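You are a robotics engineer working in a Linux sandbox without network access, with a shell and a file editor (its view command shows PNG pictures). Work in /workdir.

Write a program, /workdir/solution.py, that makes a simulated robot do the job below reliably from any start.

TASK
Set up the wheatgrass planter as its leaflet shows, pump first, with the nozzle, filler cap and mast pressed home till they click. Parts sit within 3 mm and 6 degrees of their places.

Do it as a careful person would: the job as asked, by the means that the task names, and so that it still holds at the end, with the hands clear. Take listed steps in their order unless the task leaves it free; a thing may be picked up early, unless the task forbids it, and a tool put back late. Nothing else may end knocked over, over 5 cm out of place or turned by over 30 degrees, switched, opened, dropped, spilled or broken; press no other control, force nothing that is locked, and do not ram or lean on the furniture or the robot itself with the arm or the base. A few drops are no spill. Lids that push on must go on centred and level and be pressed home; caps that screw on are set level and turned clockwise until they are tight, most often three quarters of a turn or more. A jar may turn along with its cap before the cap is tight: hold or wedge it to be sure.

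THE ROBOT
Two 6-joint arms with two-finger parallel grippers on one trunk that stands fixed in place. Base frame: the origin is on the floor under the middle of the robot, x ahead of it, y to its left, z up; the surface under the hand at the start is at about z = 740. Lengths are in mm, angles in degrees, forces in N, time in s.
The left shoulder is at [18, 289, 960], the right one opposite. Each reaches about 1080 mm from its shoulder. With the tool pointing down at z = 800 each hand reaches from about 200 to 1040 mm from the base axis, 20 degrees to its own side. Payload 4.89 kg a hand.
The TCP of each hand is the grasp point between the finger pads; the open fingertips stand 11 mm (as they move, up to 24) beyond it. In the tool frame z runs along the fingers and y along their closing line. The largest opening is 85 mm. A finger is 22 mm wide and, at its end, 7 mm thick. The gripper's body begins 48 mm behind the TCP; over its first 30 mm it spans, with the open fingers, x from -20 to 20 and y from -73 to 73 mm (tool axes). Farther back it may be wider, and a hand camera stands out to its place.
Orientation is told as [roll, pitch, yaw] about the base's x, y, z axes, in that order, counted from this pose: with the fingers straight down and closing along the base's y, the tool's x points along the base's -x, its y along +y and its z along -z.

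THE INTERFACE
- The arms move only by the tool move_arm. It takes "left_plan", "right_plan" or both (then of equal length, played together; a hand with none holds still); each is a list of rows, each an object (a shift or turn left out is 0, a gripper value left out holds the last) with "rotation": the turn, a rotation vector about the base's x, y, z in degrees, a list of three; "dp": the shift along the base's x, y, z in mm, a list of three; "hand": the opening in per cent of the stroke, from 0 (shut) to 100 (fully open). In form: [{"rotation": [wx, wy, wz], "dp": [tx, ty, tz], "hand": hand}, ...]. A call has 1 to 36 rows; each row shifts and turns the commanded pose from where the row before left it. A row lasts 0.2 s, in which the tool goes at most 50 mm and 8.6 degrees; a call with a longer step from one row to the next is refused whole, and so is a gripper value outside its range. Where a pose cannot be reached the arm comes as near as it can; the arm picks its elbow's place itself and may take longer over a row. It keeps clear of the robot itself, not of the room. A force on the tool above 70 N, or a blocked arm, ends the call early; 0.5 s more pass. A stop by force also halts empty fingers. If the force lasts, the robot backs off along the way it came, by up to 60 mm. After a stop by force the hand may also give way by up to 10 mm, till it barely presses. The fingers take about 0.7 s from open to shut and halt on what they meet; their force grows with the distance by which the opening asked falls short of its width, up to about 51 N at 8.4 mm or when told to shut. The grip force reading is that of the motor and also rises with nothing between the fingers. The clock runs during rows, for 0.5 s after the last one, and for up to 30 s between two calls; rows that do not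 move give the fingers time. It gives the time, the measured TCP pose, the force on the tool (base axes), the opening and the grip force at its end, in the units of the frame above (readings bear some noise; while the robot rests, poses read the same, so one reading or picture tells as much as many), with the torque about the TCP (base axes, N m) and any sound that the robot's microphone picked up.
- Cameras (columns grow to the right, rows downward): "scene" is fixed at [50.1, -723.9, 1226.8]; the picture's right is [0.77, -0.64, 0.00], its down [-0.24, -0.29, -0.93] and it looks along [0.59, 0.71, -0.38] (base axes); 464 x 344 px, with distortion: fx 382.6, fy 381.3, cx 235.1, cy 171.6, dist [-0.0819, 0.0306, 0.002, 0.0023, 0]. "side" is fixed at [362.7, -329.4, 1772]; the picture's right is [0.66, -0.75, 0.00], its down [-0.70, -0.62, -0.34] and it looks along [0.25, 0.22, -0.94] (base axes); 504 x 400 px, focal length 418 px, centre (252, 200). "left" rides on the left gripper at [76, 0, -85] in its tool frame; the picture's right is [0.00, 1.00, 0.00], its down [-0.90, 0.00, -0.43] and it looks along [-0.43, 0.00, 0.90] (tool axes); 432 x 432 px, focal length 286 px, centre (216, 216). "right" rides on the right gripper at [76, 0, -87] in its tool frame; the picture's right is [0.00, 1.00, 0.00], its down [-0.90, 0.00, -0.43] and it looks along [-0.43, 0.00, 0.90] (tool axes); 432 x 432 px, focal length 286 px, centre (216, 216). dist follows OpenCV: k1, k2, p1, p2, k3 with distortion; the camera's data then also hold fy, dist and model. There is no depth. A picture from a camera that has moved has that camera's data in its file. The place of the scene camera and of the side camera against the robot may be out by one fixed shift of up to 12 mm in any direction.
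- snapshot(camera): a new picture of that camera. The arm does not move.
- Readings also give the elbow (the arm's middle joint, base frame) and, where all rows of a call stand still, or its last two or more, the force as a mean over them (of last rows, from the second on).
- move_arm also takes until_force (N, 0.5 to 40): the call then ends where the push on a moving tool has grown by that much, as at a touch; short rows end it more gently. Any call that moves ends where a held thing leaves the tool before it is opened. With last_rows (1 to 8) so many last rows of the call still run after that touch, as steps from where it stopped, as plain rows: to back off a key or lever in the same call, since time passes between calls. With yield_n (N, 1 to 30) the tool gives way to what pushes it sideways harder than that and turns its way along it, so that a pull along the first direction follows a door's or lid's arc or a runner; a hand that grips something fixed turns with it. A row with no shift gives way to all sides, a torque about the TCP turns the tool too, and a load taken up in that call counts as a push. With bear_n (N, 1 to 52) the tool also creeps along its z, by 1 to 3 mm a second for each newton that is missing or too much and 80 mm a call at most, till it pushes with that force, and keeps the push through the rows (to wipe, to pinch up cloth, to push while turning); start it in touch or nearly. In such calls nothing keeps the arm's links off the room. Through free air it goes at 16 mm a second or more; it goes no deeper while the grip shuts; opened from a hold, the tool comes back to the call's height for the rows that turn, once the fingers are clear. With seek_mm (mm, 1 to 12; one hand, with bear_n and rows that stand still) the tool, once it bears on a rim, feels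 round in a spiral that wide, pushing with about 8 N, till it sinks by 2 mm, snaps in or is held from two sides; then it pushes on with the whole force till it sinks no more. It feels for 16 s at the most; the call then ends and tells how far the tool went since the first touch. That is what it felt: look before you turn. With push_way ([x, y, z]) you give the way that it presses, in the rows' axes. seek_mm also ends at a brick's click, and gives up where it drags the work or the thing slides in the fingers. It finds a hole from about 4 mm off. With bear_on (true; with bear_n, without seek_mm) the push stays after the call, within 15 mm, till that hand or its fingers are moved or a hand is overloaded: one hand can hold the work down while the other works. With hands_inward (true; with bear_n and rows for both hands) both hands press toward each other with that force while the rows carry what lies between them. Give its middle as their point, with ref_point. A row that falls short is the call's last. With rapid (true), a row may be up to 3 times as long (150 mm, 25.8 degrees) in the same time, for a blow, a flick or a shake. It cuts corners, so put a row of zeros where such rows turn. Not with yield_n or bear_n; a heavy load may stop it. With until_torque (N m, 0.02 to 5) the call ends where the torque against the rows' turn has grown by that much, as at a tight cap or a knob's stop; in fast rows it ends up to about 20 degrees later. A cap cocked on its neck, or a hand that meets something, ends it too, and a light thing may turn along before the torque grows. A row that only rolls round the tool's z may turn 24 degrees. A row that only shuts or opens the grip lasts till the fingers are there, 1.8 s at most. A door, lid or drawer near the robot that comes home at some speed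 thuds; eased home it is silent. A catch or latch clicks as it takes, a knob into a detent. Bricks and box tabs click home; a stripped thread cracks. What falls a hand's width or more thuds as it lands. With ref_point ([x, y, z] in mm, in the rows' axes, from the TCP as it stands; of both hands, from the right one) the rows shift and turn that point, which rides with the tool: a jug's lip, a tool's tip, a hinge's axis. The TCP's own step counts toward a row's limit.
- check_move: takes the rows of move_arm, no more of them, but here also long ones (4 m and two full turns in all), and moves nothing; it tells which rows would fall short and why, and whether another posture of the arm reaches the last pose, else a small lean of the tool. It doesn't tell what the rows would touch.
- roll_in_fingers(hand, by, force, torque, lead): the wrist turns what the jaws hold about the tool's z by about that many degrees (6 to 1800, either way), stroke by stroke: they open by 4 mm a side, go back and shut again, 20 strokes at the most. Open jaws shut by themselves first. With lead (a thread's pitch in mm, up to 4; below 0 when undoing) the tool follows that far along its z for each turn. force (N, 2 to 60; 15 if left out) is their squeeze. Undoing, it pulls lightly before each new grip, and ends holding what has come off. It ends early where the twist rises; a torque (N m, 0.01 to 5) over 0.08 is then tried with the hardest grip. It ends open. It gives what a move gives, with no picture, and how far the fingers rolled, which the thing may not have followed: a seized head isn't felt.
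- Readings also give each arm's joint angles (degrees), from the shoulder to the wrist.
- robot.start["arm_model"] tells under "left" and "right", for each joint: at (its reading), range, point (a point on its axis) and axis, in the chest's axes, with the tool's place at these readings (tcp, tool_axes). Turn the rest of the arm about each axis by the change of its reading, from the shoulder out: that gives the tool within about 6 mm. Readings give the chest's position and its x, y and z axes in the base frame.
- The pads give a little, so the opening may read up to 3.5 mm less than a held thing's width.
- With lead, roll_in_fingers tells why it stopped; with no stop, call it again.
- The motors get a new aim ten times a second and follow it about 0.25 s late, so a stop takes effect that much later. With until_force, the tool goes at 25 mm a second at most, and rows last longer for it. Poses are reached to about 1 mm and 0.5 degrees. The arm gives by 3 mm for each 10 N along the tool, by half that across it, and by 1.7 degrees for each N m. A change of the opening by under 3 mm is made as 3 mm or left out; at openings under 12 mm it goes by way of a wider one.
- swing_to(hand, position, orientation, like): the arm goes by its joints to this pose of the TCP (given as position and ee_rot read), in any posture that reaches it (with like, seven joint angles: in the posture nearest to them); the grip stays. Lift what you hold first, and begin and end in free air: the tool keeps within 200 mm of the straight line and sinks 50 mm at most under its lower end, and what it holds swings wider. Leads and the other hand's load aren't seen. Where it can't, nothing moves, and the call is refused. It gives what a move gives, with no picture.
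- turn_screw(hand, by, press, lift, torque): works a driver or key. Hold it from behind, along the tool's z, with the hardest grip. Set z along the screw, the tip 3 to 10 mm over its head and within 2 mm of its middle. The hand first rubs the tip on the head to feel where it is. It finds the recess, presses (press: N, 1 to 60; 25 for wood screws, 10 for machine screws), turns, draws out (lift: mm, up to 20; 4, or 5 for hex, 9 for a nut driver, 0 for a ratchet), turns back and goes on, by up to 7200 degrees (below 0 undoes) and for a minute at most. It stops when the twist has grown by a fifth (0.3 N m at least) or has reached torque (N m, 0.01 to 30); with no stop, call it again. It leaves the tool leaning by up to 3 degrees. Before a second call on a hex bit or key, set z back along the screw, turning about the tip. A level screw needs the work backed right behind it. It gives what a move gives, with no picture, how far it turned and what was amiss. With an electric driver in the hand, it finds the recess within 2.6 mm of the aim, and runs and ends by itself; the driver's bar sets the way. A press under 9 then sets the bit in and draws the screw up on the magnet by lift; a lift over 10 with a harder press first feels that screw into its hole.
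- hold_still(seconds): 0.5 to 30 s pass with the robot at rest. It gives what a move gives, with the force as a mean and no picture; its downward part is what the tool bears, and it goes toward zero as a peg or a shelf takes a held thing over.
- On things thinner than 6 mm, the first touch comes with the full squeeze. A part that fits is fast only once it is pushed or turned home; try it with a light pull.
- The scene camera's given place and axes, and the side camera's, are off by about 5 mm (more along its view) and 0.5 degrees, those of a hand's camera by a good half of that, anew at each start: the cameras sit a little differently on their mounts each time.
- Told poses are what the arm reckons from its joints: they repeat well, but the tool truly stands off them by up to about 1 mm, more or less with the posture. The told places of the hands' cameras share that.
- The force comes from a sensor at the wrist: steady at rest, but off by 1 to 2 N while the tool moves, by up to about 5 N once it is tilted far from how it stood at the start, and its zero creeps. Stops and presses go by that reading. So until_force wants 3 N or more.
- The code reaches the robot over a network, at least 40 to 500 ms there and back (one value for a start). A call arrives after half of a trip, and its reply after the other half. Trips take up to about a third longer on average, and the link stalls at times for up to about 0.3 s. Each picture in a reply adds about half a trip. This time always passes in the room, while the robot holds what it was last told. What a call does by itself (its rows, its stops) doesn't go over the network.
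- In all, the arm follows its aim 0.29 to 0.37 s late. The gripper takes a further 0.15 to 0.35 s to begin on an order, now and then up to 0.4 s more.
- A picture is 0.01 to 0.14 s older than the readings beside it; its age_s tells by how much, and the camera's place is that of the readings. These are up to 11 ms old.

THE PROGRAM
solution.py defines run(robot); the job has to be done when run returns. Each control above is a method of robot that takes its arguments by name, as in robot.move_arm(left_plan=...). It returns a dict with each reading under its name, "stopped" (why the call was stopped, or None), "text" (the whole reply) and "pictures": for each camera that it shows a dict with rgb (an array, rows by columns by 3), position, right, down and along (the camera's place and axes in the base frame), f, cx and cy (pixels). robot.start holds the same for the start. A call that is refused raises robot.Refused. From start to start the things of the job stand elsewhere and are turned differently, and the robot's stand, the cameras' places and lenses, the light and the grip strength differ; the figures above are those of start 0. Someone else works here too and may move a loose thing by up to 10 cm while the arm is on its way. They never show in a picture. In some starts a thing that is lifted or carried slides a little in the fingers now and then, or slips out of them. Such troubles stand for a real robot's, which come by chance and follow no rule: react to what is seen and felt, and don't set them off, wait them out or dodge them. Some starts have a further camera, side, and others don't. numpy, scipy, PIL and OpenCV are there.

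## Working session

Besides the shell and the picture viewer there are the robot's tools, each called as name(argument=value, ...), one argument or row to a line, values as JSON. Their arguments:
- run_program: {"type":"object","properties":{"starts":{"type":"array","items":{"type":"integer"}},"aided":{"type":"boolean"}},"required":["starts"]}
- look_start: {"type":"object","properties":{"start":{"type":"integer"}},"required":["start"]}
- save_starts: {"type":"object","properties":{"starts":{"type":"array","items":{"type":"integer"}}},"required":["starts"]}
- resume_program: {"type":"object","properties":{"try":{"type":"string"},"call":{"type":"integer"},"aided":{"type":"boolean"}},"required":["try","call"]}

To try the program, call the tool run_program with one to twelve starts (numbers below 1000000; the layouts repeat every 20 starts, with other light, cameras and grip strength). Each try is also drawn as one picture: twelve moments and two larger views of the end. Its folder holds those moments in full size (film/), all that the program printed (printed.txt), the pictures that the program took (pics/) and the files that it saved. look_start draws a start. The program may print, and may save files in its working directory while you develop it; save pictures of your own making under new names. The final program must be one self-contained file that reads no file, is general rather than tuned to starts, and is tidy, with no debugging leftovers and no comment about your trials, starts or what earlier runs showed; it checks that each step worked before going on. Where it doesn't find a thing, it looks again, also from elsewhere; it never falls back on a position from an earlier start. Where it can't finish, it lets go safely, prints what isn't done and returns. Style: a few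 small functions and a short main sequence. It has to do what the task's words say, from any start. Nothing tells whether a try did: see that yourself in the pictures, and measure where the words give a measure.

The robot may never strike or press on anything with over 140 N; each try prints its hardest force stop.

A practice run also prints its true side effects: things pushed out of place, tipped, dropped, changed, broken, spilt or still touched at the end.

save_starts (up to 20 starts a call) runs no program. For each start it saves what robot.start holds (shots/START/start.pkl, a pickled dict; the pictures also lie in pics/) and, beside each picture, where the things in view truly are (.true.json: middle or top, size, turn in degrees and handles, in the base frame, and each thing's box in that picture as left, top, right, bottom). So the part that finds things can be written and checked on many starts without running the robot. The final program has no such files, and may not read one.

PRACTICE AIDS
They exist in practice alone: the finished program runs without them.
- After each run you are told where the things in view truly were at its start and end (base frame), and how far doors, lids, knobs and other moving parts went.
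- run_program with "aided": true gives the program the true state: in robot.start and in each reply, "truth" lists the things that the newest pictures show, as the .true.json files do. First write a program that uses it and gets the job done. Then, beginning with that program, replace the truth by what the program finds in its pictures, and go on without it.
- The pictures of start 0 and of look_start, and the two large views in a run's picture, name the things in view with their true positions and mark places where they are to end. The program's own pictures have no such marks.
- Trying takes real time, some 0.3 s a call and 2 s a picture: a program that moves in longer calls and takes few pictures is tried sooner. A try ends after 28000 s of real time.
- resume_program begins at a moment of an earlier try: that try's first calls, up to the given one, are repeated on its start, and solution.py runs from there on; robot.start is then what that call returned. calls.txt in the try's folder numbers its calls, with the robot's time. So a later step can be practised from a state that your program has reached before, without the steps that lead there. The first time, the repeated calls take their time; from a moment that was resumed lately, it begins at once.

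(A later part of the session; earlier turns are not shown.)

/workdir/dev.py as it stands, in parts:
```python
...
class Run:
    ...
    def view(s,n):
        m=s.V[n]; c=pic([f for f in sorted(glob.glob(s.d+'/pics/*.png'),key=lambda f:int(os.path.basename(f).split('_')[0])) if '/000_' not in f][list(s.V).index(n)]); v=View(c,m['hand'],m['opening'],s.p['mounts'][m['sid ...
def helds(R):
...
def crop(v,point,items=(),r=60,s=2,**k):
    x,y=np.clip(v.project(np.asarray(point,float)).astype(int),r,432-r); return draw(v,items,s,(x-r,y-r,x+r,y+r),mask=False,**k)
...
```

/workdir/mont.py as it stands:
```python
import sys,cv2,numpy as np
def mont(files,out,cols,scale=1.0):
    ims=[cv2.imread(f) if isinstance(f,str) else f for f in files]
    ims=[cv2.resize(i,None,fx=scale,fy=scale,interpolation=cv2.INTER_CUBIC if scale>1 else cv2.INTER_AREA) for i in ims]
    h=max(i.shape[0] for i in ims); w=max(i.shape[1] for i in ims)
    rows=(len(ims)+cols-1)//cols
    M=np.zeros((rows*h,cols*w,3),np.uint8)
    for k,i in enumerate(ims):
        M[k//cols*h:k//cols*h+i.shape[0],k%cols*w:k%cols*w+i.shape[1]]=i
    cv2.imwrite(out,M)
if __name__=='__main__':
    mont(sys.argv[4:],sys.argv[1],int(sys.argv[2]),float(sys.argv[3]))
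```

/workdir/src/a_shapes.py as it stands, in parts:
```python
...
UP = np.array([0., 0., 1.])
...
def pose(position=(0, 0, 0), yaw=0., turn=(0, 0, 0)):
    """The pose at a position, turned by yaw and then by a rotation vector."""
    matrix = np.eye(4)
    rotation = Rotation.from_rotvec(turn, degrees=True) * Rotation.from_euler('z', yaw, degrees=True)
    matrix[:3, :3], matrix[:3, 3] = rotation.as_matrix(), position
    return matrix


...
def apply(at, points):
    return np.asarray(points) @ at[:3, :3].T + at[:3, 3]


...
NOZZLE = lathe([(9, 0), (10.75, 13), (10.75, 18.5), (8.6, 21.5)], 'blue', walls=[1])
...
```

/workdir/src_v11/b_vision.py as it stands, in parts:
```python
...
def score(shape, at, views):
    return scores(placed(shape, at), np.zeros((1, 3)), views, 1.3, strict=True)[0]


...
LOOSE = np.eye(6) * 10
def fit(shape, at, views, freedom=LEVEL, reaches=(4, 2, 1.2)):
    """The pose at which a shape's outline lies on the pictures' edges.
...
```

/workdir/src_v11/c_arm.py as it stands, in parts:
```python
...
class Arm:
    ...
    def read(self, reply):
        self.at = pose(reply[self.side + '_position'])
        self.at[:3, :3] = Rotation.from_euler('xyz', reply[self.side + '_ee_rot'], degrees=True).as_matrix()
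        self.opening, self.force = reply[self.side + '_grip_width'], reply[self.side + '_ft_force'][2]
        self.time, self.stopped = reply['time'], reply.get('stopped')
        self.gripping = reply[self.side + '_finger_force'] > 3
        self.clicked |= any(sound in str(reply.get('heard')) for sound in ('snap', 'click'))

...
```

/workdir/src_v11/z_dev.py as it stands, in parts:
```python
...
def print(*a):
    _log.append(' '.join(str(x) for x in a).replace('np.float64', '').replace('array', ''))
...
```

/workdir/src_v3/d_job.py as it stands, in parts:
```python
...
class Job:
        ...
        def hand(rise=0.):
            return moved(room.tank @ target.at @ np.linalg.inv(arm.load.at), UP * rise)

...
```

run_program(
  starts=[7,14,1,2,3,5,8,9],
  aided=true,
)

```text
start 7: the program ran to its end; ended at 772 s after 383 calls; force stops 0; side effects: none; picture: runs/035_start7/film.png
truly, at the start (base frame, mm): black water pump middle [508.0, -164.0, 759.0], turned -11.0 degrees; teal planter deck middle [735.0, 97.0, 755.0], turned -88.0 degrees; black net pot middle [474.0, -81.0, 761.0], turned -105.0 degrees; brown seed pod middle [351.0, -96.0, 764.0], turned -37.0 degrees; clear dome middle [431.0, 161.0, 757.0], turned 136.0 degrees; black net pot middle [730.0, -194.0, 761.0], turned -54.0 degrees; brown seed pod middle [756.0, -80.0, 764.0], turned 124.0 degrees; clear dome middle [759.0, 311.0, 757.0], turned 179.0 degrees; black net pot middle [423.0, 21.0, 761.0], turned -85.0 degrees; brown seed pod middle [428.0, -243.0, 764.0], turned 114.0 degrees; clear dome middle [454.0, 362.0, 757.0], turned -21.0 degrees; black net pot middle [572.0, -120.0, 761.0], turned 76.0 degrees; brown seed pod middle [845.0, -205.0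, 764.0], turned 45.0 degrees; clear dome middle [410.0, 275.0, 757.0], turned 76.0 degrees; red level float middle [588.0, -180.0, 767.0], turned -98.0 degrees; white lamp hood middle [755.0, 397.0, 750.0], turned -180.0 degrees
truly, at the end (base frame, mm): black water pump middle [371.0, 193.0, 759.0], turned 87.0 degrees; teal planter deck middle [735.0, 97.0, 755.0], turned -88.0 degrees; black net pot middle [474.0, -81.0, 761.0], turned -105.0 degrees; brown seed pod middle [351.0, -96.0, 764.0], turned -37.0 degrees; clear dome middle [431.0, 161.0, 757.0], turned 136.0 degrees; black net pot middle [730.0, -194.0, 761.0], turned -54.0 degrees; brown seed pod middle [756.0, -80.0, 764.0], turned 124.0 degrees; clear dome middle [759.0, 311.0, 757.0], turned 179.0 degrees; black net pot middle [423.0, 21.0, 761.0], turned -85.0 degrees; brown seed pod middle [428.0, -243.0, 764.0], turned 114.0 degrees; clear dome middle [454.0, 362.0, 757.0], turned -21.0 degrees; black net pot middle [572.0, -120.0, 761.0], turned 76.0 degrees; brown seed pod middle [845.0, -205.0, 764.0], turned 45.0 degrees; clear dome middle [410.0, 275.0, 757.0], turned 76.0 degrees; red level float middle [588.0, -180.0, 767.0], turned -98.0 degrees; white lamp hood middle [755.0, 397.0, 750.0], turned -180.0 degrees
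  aside 0.08 [360. 189. 740.] 0 0
Not in place: nozzle, deck, pot, pot, pot, pot, pod, pod, pod, pod, dome, dome, dome, dome, float, cap, mast, hood. | calls 383 real 1355 s

start 14: the program ran to its end; ended at 1613 s after 665 calls; force stops 0; side effects: none; picture: runs/035_start14/film.png
truly, at the start (base frame, mm): black water pump middle [1008.0, -220.0, 759.0], turned 53.0 degrees; teal planter deck middle [828.0, 105.0, 755.0], turned -90.0 degrees; black net pot middle [519.0, 182.0, 761.0], turned 83.0 degrees; brown seed pod middle [616.0, -99.0, 764.0], turned 8.0 degrees; clear dome middle [426.0, 142.0, 757.0], turned -62.0 degrees; black net pot middle [480.0, -95.0, 761.0], turned 144.0 degrees; brown seed pod middle [570.0, -266.0, 764.0], turned -16.0 degrees; clear dome middle [804.0, 341.0, 757.0], turned -88.0 degrees; black net pot middle [566.0, -27.0, 761.0], turned -112.0 degrees; brown seed pod middle [788.0, -206.0, 764.0], turned 66.0 degrees; clear dome middle [844.0, 278.0, 757.0], turned 2.0 degrees; black net pot middle [588.0, -199.0, 761.0], turned -2.0 degrees; brown seed pod middle [888.0, -106.0, 764.0], turned -122.0 degrees; clear dome middle [431.0, 283.0, 757.0], turned 103.0 degrees; red level float middle [695.0, -190.0, 767.0], turned 90.0 degrees; white lamp hood middle [957.0, 377.0, 750.0], turned 175.0 degrees
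truly, at the end (base frame, mm): black water pump middle [651.0, 101.0, 764.0], turned 90.0 degrees; teal planter deck middle [676.0, 100.0, 817.0], turned -90.0 degrees; black net pot middle [689.0, 196.0, 801.0], turned 85.0 degrees; brown seed pod middle [689.0, 196.0, 807.0], turned -41.0 degrees; clear dome middle [690.0, 4.0, 830.0], turned -60.0 degrees; black net pot middle [690.0, 67.0, 801.0], turned 144.0 degrees; brown seed pod middle [690.0, 4.0, 807.0], turned 13.0 degrees; clear dome middle [689.0, 196.0, 830.0], turned -132.0 degrees; black net pot middle [690.0, 131.0, 801.0], turned -112.0 degrees; brown seed pod middle [689.0, 67.0, 807.0], turned 59.0 degrees; clear dome middle [689.0, 68.0, 830.0], turned 77.0 degrees; black net pot middle [690.0, 4.0, 801.0], turned 69.0 degrees; brown seed pod middle [690.0, 131.0, 807.0], turned -112.0 degrees; clear dome middle [690.0, 131.0, 830.0], turned 147.0 degrees; red level float middle [645.0, 36.0, 799.0], turned 90.0 degrees; white lamp hood middle [707.0, 101.0, 890.0], turned -90.0 degrees
Setback: the hood is not to be seen.
Not in place: hood. | calls 665 real 2875 s

start 1: the program ran to its end; ended at 1788 s after 816 calls; force stops 0; side effects: wg dome0 on the floor; picture: runs/035_start1/film.png
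truly, at the start (base frame, mm): black water pump middle [838.0, -163.0, 759.0], turned -121.0 degrees; teal planter deck middle [791.0, 48.0, 755.0], turned -96.0 degrees; black net pot middle [467.0, -2.0, 761.0], turned -3.0 degrees; brown seed pod middle [856.0, -240.0, 764.0], turned -101.0 degrees; clear dome middle [365.0, 220.0, 757.0], turned -108.0 degrees; black net pot middle [382.0, -26.0, 761.0], turned 130.0 degrees; brown seed pod middle [658.0, -186.0, 764.0], turned 69.0 degrees; clear dome middle [453.0, 86.0, 757.0], turned 86.0 degrees; black net pot middle [393.0, -263.0, 761.0], turned -44.0 degrees; brown seed pod middle [657.0, -273.0, 764.0], turned -47.0 degrees; clear dome middle [597.0, 284.0, 757.0], turned -65.0 degrees; black net pot middle [537.0, -247.0, 761.0], turned -44.0 degrees; brown seed pod middle [438.0, -168.0, 764.0], turned -89.0 degrees; clear dome middle [820.0, 237.0, 757.0], turned 111.0 degrees; red level float middle [581.0, -173.0, 767.0], turned 53.0 degrees; white lamp hood middle [870.0, 350.0, 750.0], turned -180.0 degrees
truly, at the end (base frame, mm): 
Setback: the dome is not to be seen.
Not in place: dome, float, cap, mast, hood. | calls 816 real 3026 s

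start 2: the program ran to its end; ended at 1506 s after 733 calls; force stops 0; side effects: none; picture: runs/035_start2/film.png
truly, at the start (base frame, mm): black water pump middle [720.0, -200.0, 759.0], turned -148.0 degrees; teal planter deck middle [789.0, -19.0, 755.0], turned -91.0 degrees; black net pot middle [505.0, -151.0, 761.0], turned -74.0 degrees; brown seed pod middle [808.0, -200.0, 764.0], turned -28.0 degrees; clear dome middle [684.0, 309.0, 757.0], turned -46.0 degrees; black net pot middle [585.0, -207.0, 761.0], turned -92.0 degrees; brown seed pod middle [454.0, -213.0, 764.0], turned 112.0 degrees; clear dome middle [705.0, 200.0, 757.0], turned -99.0 degrees; black net pot middle [503.0, 35.0, 761.0], turned 166.0 degrees; brown seed pod middle [647.0, -215.0, 764.0], turned -130.0 degrees; clear dome middle [622.0, 216.0, 757.0], turned -67.0 degrees; black net pot middle [462.0, -42.0, 761.0], turned 88.0 degrees; brown seed pod middle [401.0, -194.0, 764.0], turned 6.0 degrees; clear dome middle [534.0, 253.0, 757.0], turned 24.0 degrees; red level float middle [573.0, -279.0, 767.0], turned -60.0 degrees; white lamp hood middle [870.0, 314.0, 750.0], turned 164.0 degrees
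truly, at the end (base frame, mm): black water pump middle [601.0, 1.0, 764.0], turned -90.0 degrees; teal planter deck middle [626.0, -1.0, 817.0], turned -90.0 degrees; black net pot middle [639.0, -32.0, 801.0], turned -76.0 degrees; brown seed pod middle [639.0, 32.0, 807.0], turned -28.0 degrees; clear dome middle [639.0, 96.0, 830.0], turned -180.0 degrees; black net pot middle [639.0, -96.0, 801.0], turned -131.0 degrees; brown seed pod middle [639.0, -32.0, 807.0], turned 113.0 degrees; clear dome middle [639.0, -97.0, 830.0], turned -109.0 degrees; black net pot middle [640.0, 96.0, 801.0], turned 166.0 degrees; brown seed pod middle [639.0, -95.0, 807.0], turned -70.0 degrees; clear dome middle [638.0, -32.0, 830.0], turned 75.0 degrees; black net pot middle [640.0, 32.0, 801.0], turned 54.0 degrees; brown seed pod middle [640.0, 95.0, 807.0], turned 7.0 degrees; clear dome middle [639.0, 32.0, 830.0], turned -22.0 degrees; red level float middle [595.0, -65.0, 799.0], turned -60.0 degrees; white lamp hood middle [641.0, 18.0, 856.0], turned -114.0 degrees
Setback: the hood is not to be seen.
Not in place: hood. | calls 733 real 2906 s

start 3: the program ran to its end; ended at 1344 s after 574 calls; force stops 0; side effects: none; picture: runs/035_start3/film.png
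truly, at the start (base frame, mm): black water pump middle [894.0, -188.0, 759.0], turned -82.0 degrees; teal planter deck middle [796.0, 75.0, 755.0], turned -95.0 degrees; black net pot middle [482.0, -113.0, 761.0], turned 103.0 degrees; brown seed pod middle [558.0, -184.0, 764.0], turned 12.0 degrees; clear dome middle [404.0, 217.0, 757.0], turned 5.0 degrees; black net pot middle [427.0, 10.0, 761.0], turned 165.0 degrees; brown seed pod middle [526.0, 39.0, 764.0], turned 146.0 degrees; clear dome middle [449.0, 414.0, 757.0], turned 162.0 degrees; black net pot middle [754.0, -122.0, 761.0], turned 116.0 degrees; brown seed pod middle [528.0, -47.0, 764.0], turned 146.0 degrees; clear dome middle [470.0, 247.0, 757.0], turned 20.0 degrees; black net pot middle [648.0, -175.0, 761.0], turned 169.0 degrees; brown seed pod middle [843.0, -138.0, 764.0], turned 147.0 degrees; clear dome middle [549.0, 343.0, 757.0], turned 28.0 degrees; red level float middle [571.0, -130.0, 767.0], turned 143.0 degrees; white lamp hood middle [805.0, 397.0, 750.0], turned -180.0 degrees
truly, at the end (base frame, mm): black water pump middle [601.0, 100.0, 764.0], turned -90.0 degrees; teal planter deck middle [625.0, 100.0, 817.0], turned -90.0 degrees; black net pot middle [640.0, 132.0, 801.0], turned 103.0 degrees; brown seed pod middle [641.0, 197.0, 807.0], turned -10.0 degrees; clear dome middle [641.0, 5.0, 830.0], turned 9.0 degrees; black net pot middle [640.0, 196.0, 801.0], turned 165.0 degrees; brown seed pod middle [640.0, 132.0, 807.0], turned 147.0 degrees; clear dome middle [640.0, 195.0, 830.0], turned 27.0 degrees; black net pot middle [639.0, 67.0, 801.0], turned 117.0 degrees; brown seed pod middle [639.0, 67.0, 807.0], turned 128.0 degrees; clear dome middle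 [639.0, 68.0, 830.0], turned 65.0 degrees; black net pot middle [640.0, 4.0, 801.0], turned 169.0 degrees; brown seed pod middle [640.0, 5.0, 807.0], turned 147.0 degrees; clear dome middle [640.0, 132.0, 830.0], turned -17.0 degrees; red level float middle [593.0, 36.0, 799.0], turned 131.0 degrees; white lamp hood middle [656.0, 103.0, 889.0], turned -88.0 degrees
Setback: the hood is not to be seen.
Not in place: hood. | calls 574 real 2404 s

start 5: the program ran to its end; ended at 1229 s after 554 calls; force stops 0; side effects: none; picture: runs/035_start5/film.png
truly, at the start (base frame, mm): black water pump middle [788.0, -97.0, 759.0], turned 125.0 degrees; teal planter deck middle [782.0, 84.0, 755.0], turned -90.0 degrees; black net pot middle [753.0, -185.0, 761.0], turned 176.0 degrees; brown seed pod middle [514.0, 92.0, 764.0], turned 53.0 degrees; clear dome middle [560.0, 365.0, 757.0], turned -48.0 degrees; black net pot middle [574.0, -102.0, 761.0], turned -107.0 degrees; brown seed pod middle [375.0, 60.0, 764.0], turned -48.0 degrees; clear dome middle [428.0, 125.0, 757.0], turned 126.0 degrees; black net pot middle [823.0, -166.0, 761.0], turned -106.0 degrees; brown seed pod middle [636.0, -92.0, 764.0], turned -102.0 degrees; clear dome middle [462.0, 378.0, 757.0], turned 124.0 degrees; black net pot middle [402.0, -128.0, 761.0], turned 68.0 degrees; brown seed pod middle [841.0, -271.0, 764.0], turned 118.0 degrees; clear dome middle [510.0, 176.0, 757.0], turned 145.0 degrees; red level float middle [682.0, -174.0, 767.0], turned -162.0 degrees; white lamp hood middle [821.0, 396.0, 750.0], turned -174.0 degrees
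truly, at the end (base frame, mm): black water pump middle [602.0, 101.0, 764.0], turned 90.0 degrees; teal planter deck middle [626.0, 101.0, 817.0], turned -90.0 degrees; black net pot middle [641.0, 6.0, 801.0], turned 175.0 degrees; brown seed pod middle [639.0, 197.0, 807.0], turned 51.0 degrees; clear dome middle [641.0, 133.0, 830.0], turned -3.0 degrees; black net pot middle [640.0, 197.0, 801.0], turned -157.0 degrees; brown seed pod middle [639.0, 133.0, 807.0], turned -48.0 degrees; clear dome middle [642.0, 6.0, 830.0], turned 125.0 degrees; black net pot middle [641.0, 69.0, 801.0], turned -105.0 degrees; brown seed pod middle [640.0, 69.0, 807.0], turned -12.0 degrees; clear dome middle [640.0, 196.0, 830.0], turned -11.0 degrees; black net pot middle [640.0, 133.0, 801.0], turned 69.0 degrees; brown seed pod middle [641.0, 5.0, 807.0], turned -140.0 degrees; clear dome middle [642.0, 69.0, 830.0], turned 95.0 degrees; red level float middle [595.0, 38.0, 799.0], turned -162.0 degrees; white lamp hood middle [661.0, 101.0, 920.0], turned 90.0 degrees
  seated 1.00 [0.5 1.1]
The planter is set up. | calls 554 real 2319 s

start 8: the program ran to its end; ended at 920 s after 408 calls; force stops 0; side effects: none; picture: runs/035_start8/film.png
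truly, at the start (base frame, mm): black water pump middle [446.0, -208.0, 759.0], turned 22.0 degrees; teal planter deck middle [733.0, 7.0, 755.0], turned -92.0 degrees; black net pot middle [670.0, -185.0, 761.0], turned -80.0 degrees; brown seed pod middle [460.0, -137.0, 764.0], turned -80.0 degrees; clear dome middle [520.0, 193.0, 757.0], turned 134.0 degrees; black net pot middle [808.0, -355.0, 761.0], turned 26.0 degrees; brown seed pod middle [784.0, -196.0, 764.0], turned -109.0 degrees; clear dome middle [488.0, 300.0, 757.0], turned 18.0 degrees; black net pot middle [474.0, -277.0, 761.0], turned -102.0 degrees; brown seed pod middle [468.0, -359.0, 764.0], turned 16.0 degrees; clear dome middle [367.0, 221.0, 757.0], turned 162.0 degrees; black net pot middle [658.0, -341.0, 761.0], turned 9.0 degrees; brown seed pod middle [537.0, -182.0, 764.0], turned -32.0 degrees; clear dome middle [418.0, -8.0, 757.0], turned -71.0 degrees; red level float middle [779.0, -285.0, 767.0], turned 12.0 degrees; white lamp hood middle [825.0, 284.0, 750.0], turned 179.0 degrees
truly, at the end (base frame, mm): black water pump middle [551.0, 0.0, 764.0], turned 90.0 degrees; teal planter deck middle [575.0, 0.0, 817.0], turned -90.0 degrees; black net pot middle [590.0, 96.0, 801.0], turned -139.0 degrees; brown seed pod middle [589.0, 96.0, 807.0], turned -80.0 degrees; clear dome middle [589.0, -32.0, 830.0], turned 159.0 degrees; black net pot middle [589.0, -95.0, 801.0], turned 125.0 degrees; brown seed pod middle [590.0, -32.0, 807.0], turned -109.0 degrees; clear dome middle [590.0, 97.0, 830.0], turned -41.0 degrees; black net pot middle [590.0, 31.0, 801.0], turned -102.0 degrees; brown seed pod middle [589.0, -94.0, 807.0], turned 46.0 degrees; clear dome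 middle [591.0, 31.0, 830.0], turned -169.0 degrees; black net pot middle [589.0, -32.0, 801.0], turned 107.0 degrees; brown seed pod middle [591.0, 31.0, 807.0], turned 76.0 degrees; clear dome middle [589.0, -96.0, 830.0], turned -72.0 degrees; red level float middle [544.0, -64.0, 799.0], turned 12.0 degrees; white lamp hood middle [611.0, 0.0, 920.0], turned -90.0 degrees
  seated 0.97 [1.2 0.4]
The planter is set up. | calls 408 real 1688 s

start 9: the program ran to its end; ended at 1687 s after 587 calls; force stops 0; side effects: none; picture: runs/035_start9/film.png
truly, at the start (base frame, mm): black water pump middle [859.0, -207.0, 759.0], turned -3.0 degrees; teal planter deck middle [740.0, 50.0, 755.0], turned -90.0 degrees; black net pot middle [436.0, -146.0, 761.0], turned 121.0 degrees; brown seed pod middle [388.0, -232.0, 764.0], turned -63.0 degrees; clear dome middle [398.0, -69.0, 757.0], turned 88.0 degrees; black net pot middle [660.0, -168.0, 761.0], turned -39.0 degrees; brown seed pod middle [697.0, -295.0, 764.0], turned -106.0 degrees; clear dome middle [526.0, 298.0, 757.0], turned 147.0 degrees; black net pot middle [907.0, -281.0, 761.0], turned -82.0 degrees; brown seed pod middle [475.0, -222.0, 764.0], turned -65.0 degrees; clear dome middle [419.0, 86.0, 757.0], turned -83.0 degrees; black net pot middle [564.0, -248.0, 761.0], turned 84.0 degrees; brown seed pod middle [810.0, -263.0, 764.0], turned 89.0 degrees; clear dome middle [316.0, 158.0, 757.0], turned -4.0 degrees; red level float middle [670.0, -247.0, 767.0], turned -37.0 degrees; white lamp hood middle [776.0, 346.0, 750.0], turned 180.0 degrees
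truly, at the end (base frame, mm): black water pump middle [552.0, 50.0, 764.0], turned -90.0 degrees; teal planter deck middle [576.0, 49.0, 817.0], turned -90.0 degrees; black net pot middle [590.0, 144.0, 801.0], turned 137.0 degrees; brown seed pod middle [589.0, 80.0, 807.0], turned -62.0 degrees; clear dome middle [591.0, -47.0, 830.0], turned 89.0 degrees; black net pot middle [590.0, 81.0, 801.0], turned -26.0 degrees; brown seed pod middle [591.0, -46.0, 807.0], turned -9.0 degrees; clear dome middle [590.0, 144.0, 830.0], turned -167.0 degrees; black net pot middle [591.0, -46.0, 801.0], turned -46.0 degrees; brown seed pod middle [591.0, 144.0, 807.0], turned -59.0 degrees; clear dome middle [590.0, 16.0, 830.0], turned -127.0 degrees; black net pot middle [590.0, 17.0, 801.0], turned 162.0 degrees; brown seed pod middle [589.0, 17.0, 807.0], turned 90.0 degrees; clear dome middle [590.0, 81.0, 830.0], turned -49.0 degrees; red level float middle [545.0, -15.0, 799.0], turned -37.0 degrees; white lamp hood middle [625.0, 52.0, 854.0], turned -90.0 degrees
Setback: the hood is not to be seen.
Not in place: hood. | calls 587 real 2974 s
```

```bash
cd /workdir; for s in 14 1 2 3 5 8 9 7; do awk -v s=$s 'BEGIN{printf "%s: ", s} /^[a-z]+ \(/{n=$1} /TESTDROP/{printf " %s!", n} /BLIND/{printf "BLIND"} /fell_in_place/{printf "%s", substr($2,1,1)} /Setback/{printf " SETBACK"} END{print ""}' runs/035_start$s/log.txt; done; echo --- 7; grep -v -E 'HELD|\[pic' runs/035_start7/log.txt | sed -n '13,60p' | cut -c1-170; echo --- 5;  grep -v -E 'HELD' runs/035_start5/log.txt | awk '/^hood \(/{f=1} f' | grep -v seated | cut -c1-170 | head -60
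```

```text
14:  pod!T pod!T dome!T hood!F SETBACK SETBACK SETBACK
1:  nozzle!F deck!T pot!BLINDTFFF pot!T dome!TF SETBACK dome!T SETBACK SETBACK
2:  pot!T pot!BLINDT pot!T dome!T mast!T hood!F SETBACK SETBACK SETBACK
3:  nozzle!F pod!T pod!T dome!T float!T hood!F SETBACK SETBACK SETBACK
5:  pump!F pot!T pot!T pod!T pod!T dome!T hood!F
8:  pot!TF pod!T mast!T
9:  deck!T pot!T pod!T pod!T cap!F mast!T hood!F SETBACK SETBACK SETBACK
7:  SETBACK SETBACK SETBACK
--- 7
pump (-24, 0, 5)
  plan 0.45 lean 0
  pump close 0.72 [-0.4  0.1] 0 
  held 0.58 0.61 -2.7
  planter 1.00 [0.9 0.1] 0.0
  touch True [0.6 0.4 5.5]
  press [1.1 0.9 5.2]
  held 0.06 0.05 -2.1
  touch True [ 0.2 -0.4  6.6]
  press [ 0.4 -0.1  6.2]
  held 0.04 0.04 -2.7
  touch True [-2.1 -0.9  7.4]
  press [-1.9 -0.9  7.4]
  held 0.06 0.05 -2.5
  touch True [0.9 0.7 5.4]
  press [1.5 1.3 0. ]
  planter 0.88 [-0.3  0.1] 0.1
  seated 0.86 [-1.6 -0.3]
nozzle (-24, 0, 33)
  plan 0.18 lean 0
  nozzle close 0.96 [-0.6  1.3] 0 
  held 0.05 0.66 -4.5
  planter 0.98 [-0.   0.1] 0.1
  touch True [-0.6 -1.1  5.3]
  push False [-0.3 -0.1  5.1]
  top press False [1.4 1.1 5.5]
  top press False [0.6 1.  5.4]
  spot nozzle [((0.0), ([677.,  -2., 740.]), 0), ((-0.05), ([670.,  26., 749.]), 84), ((-0.05), ([687.,  65., 749.]), 84), ((0.96), ([543.,  96., 780.]), 0)]
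nozzle (-24, 0, 33)
  plan 0.18 lean 0
  nozzle close 0.87 [-0.3 -0.9] 0 
  held 0.25 0.35 4.8
  planter 1.00 [-0.5 -0.1] -0.2
  touch True [ 0.2 -0.2 14. ]
  press [ 0.2 -0.5 13.8]
  held 0.25 0.43 10.2
  touch True [ 1.2 -0.4 14.1]
  press [ 0.9 -0.3 14. ]
  held 0.23 0.42 11.1
  touch True [-1.1 -0.4 13.8]
  press [-1.6 -0.2 13.7]
  held 0.25 0.47 10.4
  touch True [ 1.   1.6 24.4]
  planter 0.86 [0.2 0.1] -0.1
  held 0.44 0.46 -3.5
  planter 1.00 [ 0.1 -0. ] -0.1
  touch True [-0.2 -0.7 23.4]
  planter 0.92 [0.  0.2] -0.2
--- 5
hood (69, 0, 170)
  plan 0.05 lean 0
    [pic 465 left]
  hood close 0.8 [ 0.5 -0.9] 0 
    [pic 471 left]
  held 0.20 0.26 -0.5
  TESTDROP []
  dropped at [692. 102. 943.]
    [pic 477 left]
    [pic 479 left]
  planter 0.98 [-0.  0.] -0.1
    [pic 481 left]
    [pic 483 left]
  planter 0.94 [ 1.4 -0.5] -0.1
  fell_in_place False
    [pic 485 left]
    [pic 487 left]
  spot hood [((0.31), ([839.,  -5., 740.]), 0), ((0.3), ([839.,  65., 740.]), 0), ((0.3), ([838.,  87., 740.]), 0), ((0.32), ([642.,  76., 810.]), 0)]
    [pic 489 left]
    [pic 491 left]
    [pic 493 left]
    [pic 495 left]
  spot hood [((0.34), ([839.,  86., 740.]), 0), ((0.34), ([837., 176., 740.]), 0), ((0.34), ([841., -28., 740.]), 0), ((0.13), ([644., 203., 810.]), 0)]
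    [pic 498 left]
    [pic 500 left]
    [pic 502 left]
    [pic 504 left]
    [pic 506 left]
    [pic 509 right]
    [pic 511 right]
    [pic 513 right]
    [pic 515 right]
    [pic 517 right]
  spot hood [((0.78), ([393., 127., 740.]), 0), ((0.5), ([387., 105., 740.]), 0), ((0.5), ([399., 150., 740.]), 0), ((0.3), ([642., 202., 810.]), 0)]
    [pic 519 right]
    [pic 521 right]
  planter 0.99 [ 0.1 -1.1] 0.1
hood (69, 0, 170)
  plan 0.01 lean 0
    [pic 525 left]
  hood close 0.78 [-0.2 -0.4] 0 
    [pic 531 left]
  held 0.16 0.29 -0.9
  touch True [ 0.2 -0.4 18.1]
  press [ 0.  -0.2 15. ]
    [pic 536 left]
  held 0.17 0.28 -0.9
  touch True [ 0.9 -0.3 18.6]
  press [ 0.5 -0.3 18. ]
    [pic 542 left]
  held 0.20 0.31 -0.9
  touch True [0.  0.4 9.9]
  press [0.  0.3 9.6]
  top press False [ 0.   0.2 -0.7]
    [pic 553 left]
The planter is set up.
```

```bash
cd /workdir; export OMP_NUM_THREADS=1 OPENBLAS_NUM_THREADS=1; python3 - <<'E'
from dev import *
R=Run('035_start7'); log=open(R.d+'/log.txt').read().split('\n')
i=[k for k,l in enumerate(log) if l.startswith('nozzle (')]
for c in R.calls:
    if i[0]-4<=c['log']<=i[1]+5:
        s='right' if c['kw'].get('camera')=='right' or 'right_plan' in c['kw'] else 'left'
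        t=[(x.get('middle'),x.get('turn',x.get('turned'))) for x in c.get('truth') or [] if 'pump' in x.get('name','')]
        print(c['n'],c['name'][:4],{k:v for k,v in c['kw'].items() if k!='push_way'},np.round(c.get(s+'_position',[]),1),np.round(c.get(s+'_ft_force',[]),1),c.get(s+'_grip_width'),c.get('heard') or '',str(c.get('stopped') or '')[:20],t if c['name']=='snapshot' else '')
print([c['n'] for c in R.calls if c['name']=='snapshot' and i[0]-4<=c['log']<=i[1]+5])
E
for r in runs/034_start{50,52,53,54,60,61,62,63,64,65,66} runs/035_start{1,2,3,5,8,9,14}; do awk '/^[a-z]+ \(/{n=$1} n=="nozzle" && /touch|push|press|held/{printf "%s|", $0} END{print ""}' $r/log.txt | tr -s ' ' | cut -c1-210; done
```

```text
70 move {'right_plan': 4, 'bear_n': 9} [552.3 100.2 779.4] [2.9 0.8 4.2] 36.1   
71 move {'right_plan': 4, 'bear_n': 9} [552.4 100.3 779.3] [2.4 0.  8.9] 36.1   
72 move {'right_plan': 1} [552.3 100.2 779.4] [3.3 1.  3.3] 36.1   
73 move {'right_plan': 1} [552.3 100.2 779.4] [ 0.4 -0.3 -0.7] 44.1   
74 move {'right_plan': 6} [551.1  99.2 927.2] [ 0.9 -0.7 -1.5] 44.1   
75 snap {'camera': 'right'} [] [] None   [(None, None)]
76 move {'right_plan': 22} [ 664.3 -245.3  927.3] [-0.1 -0.1 -1.3] 37.2   
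77 move {'right_plan': 5, 'until_force': 8} [ 664.5 -245.6  796.6] [ 0.6 -0.9 -0.8] 37.2   
78 snap {'camera': 'right'} [] [] None   [(None, None)]
79 move {'right_plan': 1} [ 663.8 -244.4  796.2] [ 0.7 -0.6 -1.1] 37.2   
80 move {'right_plan': 7, 'until_force': 5} [ 663.8 -244.2  768.6] [ 1.1 -0.7 -1.6] 37.2   
81 move {'right_plan': 1} [ 663.8 -244.1  768.6] [ 1.  -1.3 -1.8] 21.7   
82 move {'right_plan': 30} [550.2  98.2 927.4] [ 0.7 -1.2 -1.3] 21.7   
83 snap {'camera': 'right'} [] [] None   [(None, None)]
84 move {'right_plan': 7} [550.5  98.1 823.8] [ 0.4 -0.1 -0.9] 21.7   
85 move {'right_plan': 8, 'until_force': 5} [550.5  98.1 811.4] [ 0.9 -0.3  0.7] 21.7  stopped in row 6 (ri 
86 move {'right_plan': 4, 'bear_n': 35} [551.   98.9 811.2] [-3.7 -6.8 33.2] 21.7   
87 move {'right_plan': 1} [550.8  99.1 811.2] [ 0.7 -1.  12.4] 21.7   
88 move {'right_plan': 1} [550.7  99.  811.2] [ 0.5 -0.4  0. ] 30.4   
89 move {'right_plan': 4} [549.5  98.6 923.5] [ 1.4  0.1 -1.5] 30.4   
90 move {'right_plan': 1, 'until_force': 8} [552.   98.6 929.6] [ 0.5 -1.2 -1.6] 30.4   
91 move {'right_plan': 4} [551.6  99.1 840.9] [ 0.4 -0.7 -0.2] 0.0   
92 move {'right_plan': 7, 'until_force': 5} [551.   99.9 825.7] [ 0.9 -0.3 -0.6] 0.0  stopped in row 7 (ri 
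93 move {'right_plan': 4, 'bear_n': 44} [551.9 100.1 823.8] [-6.5 -4.9 41.5] 0.0   
94 move {'right_plan': 1} [551.6 100.3 824.1] [ 0.1 -1.1 13.6] 0.0   
95 move {'right_plan': 4} [550.9  99.1 922.5] [ 0.9 -0.8 -1.4] 0.0   
96 move {'right_plan': 1, 'until_force': 8} [551.5 100.2 929.9] [ 0.8 -0.2 -1.7] 0.0   
97 move {'right_plan': 4} [550.3  99.6 841.2] [ 0.5 -0.3 -0.2] 0.0   
98 move {'right_plan': 7, 'until_force': 5} [550.3  99.6 824.3] [ 0.3 -1.4  0.9] 0.0  stopped in row 7 (ri 
99 move {'right_plan': 4, 'bear_n': 52} [551.1 100.2 823.6] [-6.9 -6.6 46.4] 0.0   
100 move {'right_plan': 1} [550.8 100.2 824. ] [-0.9 -2.2 18. ] 0.0   
101 move {'right_plan': 4} [550.6  99.4 920.8] [ 0.5 -0.8 -1.2] 0.0   
102 move {'right_plan': 1, 'until_force': 8} [551.1  99.6 930. ] [ 0.2 -0.3 -0.9] 0.0   
103 move {'right_plan': 6} [560.   39.4 979.8] [ 0.7 -0.2 -0.7] 84.7   
104 snap {'camera': 'right'} [] [] None   [(None, None)]
105 move {'right_plan': 7} [559.9 159.1 980.7] [ 0.3  0.2 -0.4] 84.7   
106 snap {'camera': 'right'} [] [] None   [(None, None)]
107 move {'right_plan': 21} [ 429.3 -429.9 1039.8] [ 1.3 -1.1 -1.1] 84.7   
108 move {'left_plan': 13} [ 543.4   95.7 1039.8] [ 0.3  0.2 -0.9] 37.2   
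109 move {'left_plan': 7, 'until_force': 8} [543.3  95.9 839.2] [-0.1  0.2  0. ] 37.2   
110 snap {'camera': 'left'} [] [] None   [(None, None)]
111 move {'left_plan': 1} [543.2  95.9 839.2] [-0.1  0.2  0.1] 37.2   
112 move {'left_plan': 7, 'until_force': 5} [543.2  95.2 811.2] [ 0.5  0.1 -0.3] 37.2   
113 move {'left_plan': 1} [543.2  95.2 811.3] [0.6 0.4 0.1] 22.8   
114 move {'left_plan': 8} [550.8  98.8 929.4] [-0.1  0.  -1.3] 22.8   
115 snap {'camera': 'left'} [] [] None   [(None, None)]
[75, 78, 83, 104, 106, 110, 115]
 held 0.71 0.75 -1.4| touch True [-0.3 0.1 7.7]| push True [ 1.4 0.9 -1.7]|
 held 0.94 0.95 -0.6| touch True [0.6 0.5 7.7]| push True [ 1.4 1.1 -3.5]|
 held 0.69 0.84 -1.6| touch True [0.3 0.7 7. ]| push True [ 0.9 0.9 -1.5]|
 held 0.99 0.98 -0.2| touch True [ 0.3 -1. 7.8]| push True [ 1.3 0.6 -5. ]|
 held 0.57 0.66 -0.8| touch True [-0.2 0.1 6.9]| push True [ 2.1 0.4 -6.7]|
 held 0.18 0.96 -4.8| touch True [0.2 0.5 4.4]| push True [ 2. 0.7 -11.8]|
 held 0.85 0.96 -1.3| touch True [-0.4 0.3 6.4]| push True [ 2. 0.8 -7.2]|
 held 0.91 0.93 -0.6| touch True [-0.1 -0.1 7.1]| push True [ 1.4 0.3 -7.8]|
 held 0.94 0.96 -1.1| touch True [-0.3 0.3 7.6]| push True [ 1.2 1. -7.5]|
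 held 1.00 1.00 -0.5| touch True [ 0. -0.1 6.8]| push True [ 1.7 0.7 -8.4]|
 held 0.06 0.87 -4.9| touch True [-1.3 0.2 7. ]| push True [ 1.6 0.1 -10.7]|
 held 0.32 1.00 -3.1| held 0.26 0.29 -0.4| touch True [-1. 0.1 10.7]| push False [0.1 0.6 3.2]| top press True [ 0.1 0. -0.7]|
 held 0.56 0.92 -2.4| touch True [0.8 0.5 3.5]| push True [ 1.8 0.9 -2.6]|
 held 0.79 0.79 -0.1| held 0.38 0.56 -1.1| touch True [ 0. -0.1 5.1]| push True [ 2.4 -1. -5. ]|
 held 0.58 0.58 -0.9| touch True [1.9 0.3 9.7]| push True [2.1 0.3 0.8]|
 held 0.61 0.54 -1.4| touch True [-0.8 -1.1 8. ]| push True [ 0.7 0.2 -2.4]|
 held 0.64 0.65 -0.3| touch True [ 0.1 -0.1 7.1]| push True [ 1.1 0.4 -2. ]|
 held 0.70 0.90 -1.7| touch True [-0. -0.8 7.3]| push True [ 0.6 0.1 -1.5]|
```

```bash
cd /workdir; export OMP_NUM_THREADS=1 OPENBLAS_NUM_THREADS=1; python3 - <<'E'
from dev import *
R=Run('035_start7')
for n in (75,83,104,110,115):
    print(n,[{k:v for k,v in x.items() if 'box' not in k and 'size' not in k} for x in R.calls[n-1].get('truth') or [] if 'pump' in str(x)], [at[:3,3].round(1) for nm,at in R.view(n).parts if nm in('pump',)])
ims=[]
for n in (75,83,104,106,110,115):
    v=R.view(n); ims.append(cv2.resize(crop(v,(551,100,770) if n!=115 else apply(v.hand,(0,0,-25)),r=45 if n<110 else 80,s=4),(360,360)))
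R=Run('035_start5')
for n in (521,525,553):
    v=R.view(n); ims.append(cv2.resize(v.rgb[:,:,::-1],(360,360)))
    print(n,[{k:v for k,v in x.items() if 'box' not in k} for x in R.calls[n-1].get('truth') or [] if 'hood' in str(x)])
cv2.imwrite('v/a.png',np.vstack([np.hstack(ims[i:i+3]) for i in (0,3,6)]))
E
```

```text
75 [{'name': 'black water pump', 'centre': [550.0, 99.0, 764.0], 'yaw': 90.0, 'tilt': 0, 'foot_top_z': [745.0, 783.0]}] [array([550.4,  98.9, 744.7])]
83 [{'name': 'black water pump', 'centre': [550.0, 99.0, 764.0], 'yaw': 90.0, 'tilt': 0, 'foot_top_z': [745.0, 783.0]}] [array([550.2,  99.1, 744.7])]
104 [{'name': 'black water pump', 'centre': [552.0, 101.0, 764.0], 'yaw': 90.0, 'tilt': 0, 'foot_top_z': [745.0, 783.0]}] [array([550.2,  99.2, 744.7])]
110 [{'name': 'black water pump', 'centre': [552.0, 101.0, 764.0], 'yaw': 90.0, 'tilt': 0, 'foot_top_z': [745.0, 783.0]}] [array([550.2,  99.2, 744.7])]
115 [{'name': 'black water pump', 'centre': [559.0, 104.0, 883.0], 'yaw': 90.0, 'tilt': 3, 'foot_top_z': [863.0, 903.0]}] [array([550.2,  99.2, 744.7])]
521 [{'name': 'white lamp hood', 'centre': [426.0, 118.0, 749.0], 'size': [220.0, 87.0, 21.0], 'yaw': -105.0, 'tilt': 176, 'foot_top_z': [735.0, 762.0]}]
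525 [{'name': 'white lamp hood', 'centre': [426.0, 118.0, 749.0], 'size': [220.0, 87.0, 21.0], 'yaw': -105.0, 'tilt': 176, 'foot_top_z': [735.0, 762.0]}]
553 [{'name': 'white lamp hood', 'centre': [661.0, 101.0, 920.0], 'size': [220.0, 87.0, 21.0], 'yaw': 90.0, 'tilt': 178, 'foot_top_z': [908.0, 932.0]}]
```

View /workdir/v/a.png

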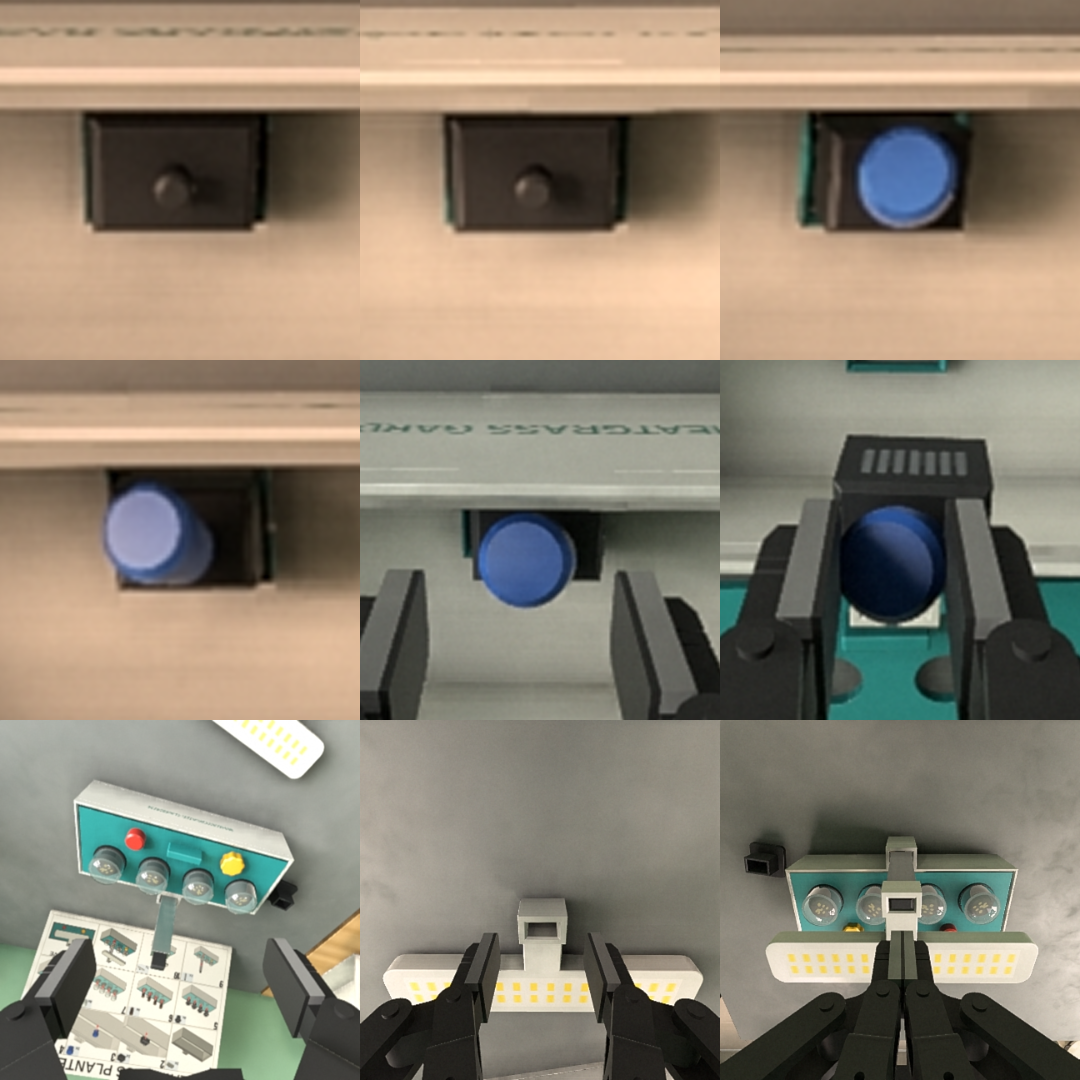

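```bash
cd /workdir; export OMP_NUM_THREADS=1 OPENBLAS_NUM_THREADS=1; cat > t38.py <<'E'
from dev import *
ims=[]
for r in ['035_start7','035_start1','035_start2','034_start61','034_start66','035_start5','035_start8','035_start9','034_start50','034_start60','034_start63','035_start14']:
    R=Run(r); name,n,L=[h for h in helds(R) if h[0]=='nozzle'][0]; v=R.view(n); at=v.hand@L
    z=fit(NOZZLE,at,[v],LOOSE[2:3],(10,3,1.5))
    H=v.hand[:3,:3]; F=np.array([[*H[:,0]*10,0,0,0],[*H[:,2]*10,0,0,0],[0,0,0,*H[:,1]*30]])
    best=max((fit(NOZZLE,z@pose(UP*14,turn=np.linalg.inv(z)[:3,:3]@H[:,1]*t)@pose(UP*-14),[v],F,(4,2,1.2)) for t in (-20,0,20)),key=lambda a:score(NOZZLE,a,[v]))
    l=np.linalg.inv(v.hand)@best
    print(r,n,'%.2f %.2f %.2f'%tuple(score(NOZZLE,a,[v]) for a in (at,z,best)),(l-L)[:3,3].round(1),'tilt %.0f'%np.degrees(np.arcsin(l[0,2])),'opening',v.opening)
    im=crop(v,apply(at,UP*12),[(NOZZLE,z)],r=55,s=3); cv2.putText(im,r[-10:],(5,20),0,.6,(0,255,255),2); ims.append(im)
cv2.imwrite('v/a.png',np.vstack([np.hstack(ims[i:i+4]) for i in (0,4,8)]))
E
python3 t38.py; grep -v -E 'HELD|\[pic' runs/035_start1/log.txt | awk '/^dome \(/{f=1} f' | cut -c1-130 | head -42
```

```text
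035_start7 83 0.05 0.65 0.60 [  3.3   0.  -11.4] tilt 12 opening 21.7
035_start1 80 0.70 0.90 0.89 [-1.5 -0.   4.2] tilt -17 opening 21.6
035_start2 64 0.56 0.91 1.00 [-0.1  0.  -0.4] tilt -8 opening 22.0
034_start61 69 0.17 0.96 0.97 [-0.2  0.  -3.7] tilt -3 opening 21.6
034_start66 66 0.06 0.87 0.65 [-3.7 -0.  -3.5] tilt 28 opening 21.4
035_start5 152 0.58 0.59 0.49 [-0.3  0.  -4.4] tilt 25 opening 21.7
035_start8 66 0.61 0.55 0.58 [ 1.9  0.  -5.9] tilt 13 opening 21.6
035_start9 67 0.63 0.66 0.92 [ 2.1 -0.  -1.9] tilt -4 opening 21.6
034_start50 64 0.71 0.74 0.86 [ 1.1  0.  -0.5] tilt -10 opening 21.8
034_start60 68 0.57 0.66 0.72 [ 1.3  0.  -7.2] tilt 23 opening 22.1
034_start63 64 0.91 0.93 0.87 [-2.2  0.   5.4] tilt -11 opening 21.6
035_start14 80 0.70 0.90 0.89 [-1.5 -0.   4.2] tilt -17 opening 21.6
dome (14, -96, 73)
  plan 0.00 lean 0
  dome close 0.72 [ 0.1 -0.7] 0 
  held 0.18 0.18 -1.4
  planter 0.84 [-1.3 -0.7] -0.2
  TESTDROP [0]
  dropped at [639. -47. 838.]
  planter 0.86 [-0.2  0.4] -0.1
  planter 0.78 [ 0.6 -0.1] -0.1
  seated 0.83 [ 0.3 -1.7]
  planter 0.82 [ 0.1 -0.4] -0.2
  seated 0.79 [ 0.1 -1.4]
  fell_in_place True
dome (14, -32, 73)
  plan 0.00 lean 0
  dome close 0.89 [ 0.6 -1. ] 0 
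    [559 heard thud; stopped stopped in row 14 (left hand): the held thing left the tool; the commanded pose is now the measured o
  dropped at [432. 171. 897.]
    [560 heard thud; stopped None]
  planter 0.85 [-0.8  0.3] -0.0
  seated 0.79 [-0.3 -0.7]
  fell_in_place False
  spot dome [((0.14), ([307., 308., 740.]), 0), ((0.13), ([531.,  49., 740.]), 0), ((0.13), ([541., 198., 740.]), 0), ((0.24), ([5
  spot dome [((0.2), ([598., 263., 740.]), 0), ((0.2), ([ 617., -147.,  761.]), 90), ((0.19), ([794., 247., 761.]), 90), ((0.3), (
  spot dome [((0.41), ([294., 385., 761.]), 90), ((0.0), ([ 642., -420.,  761.]), 90), ((0.3), ([ 282., -471.,  740.]), 0), ((0.36
  spot dome [((0.11), ([ 642., -413.,  761.]), 90), ((0.11), ([ 633., -390.,  761.]), 90), ((0.03), ([ 680., -361.,  761.]), 90), 
Setback: the dome is not to be seen.
dome (14, -32, 73)
  plan 0.03 lean 0
  dome close 0.84 [1.2 0. ] 0 
  held 0.29 0.36 -1.0
  planter 0.86 [ 1.2 -0.3] -0.1
  TESTDROP [0]
  dropped at [640.  17. 833.]
  planter 0.84 [-1.3  0.5] -0.1
  seated 0.77 [-0.2 -0.6]
  planter 0.81 [ 0.8 -0.2] -0.1
  seated 0.82 [-0.1 -0.4]
  planter 0.75 [-0.1 -0.1] -0.1
  seated 0.85 [-0.9 -0.3]
  fell_in_place True
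dome (14, 32, 73)
```

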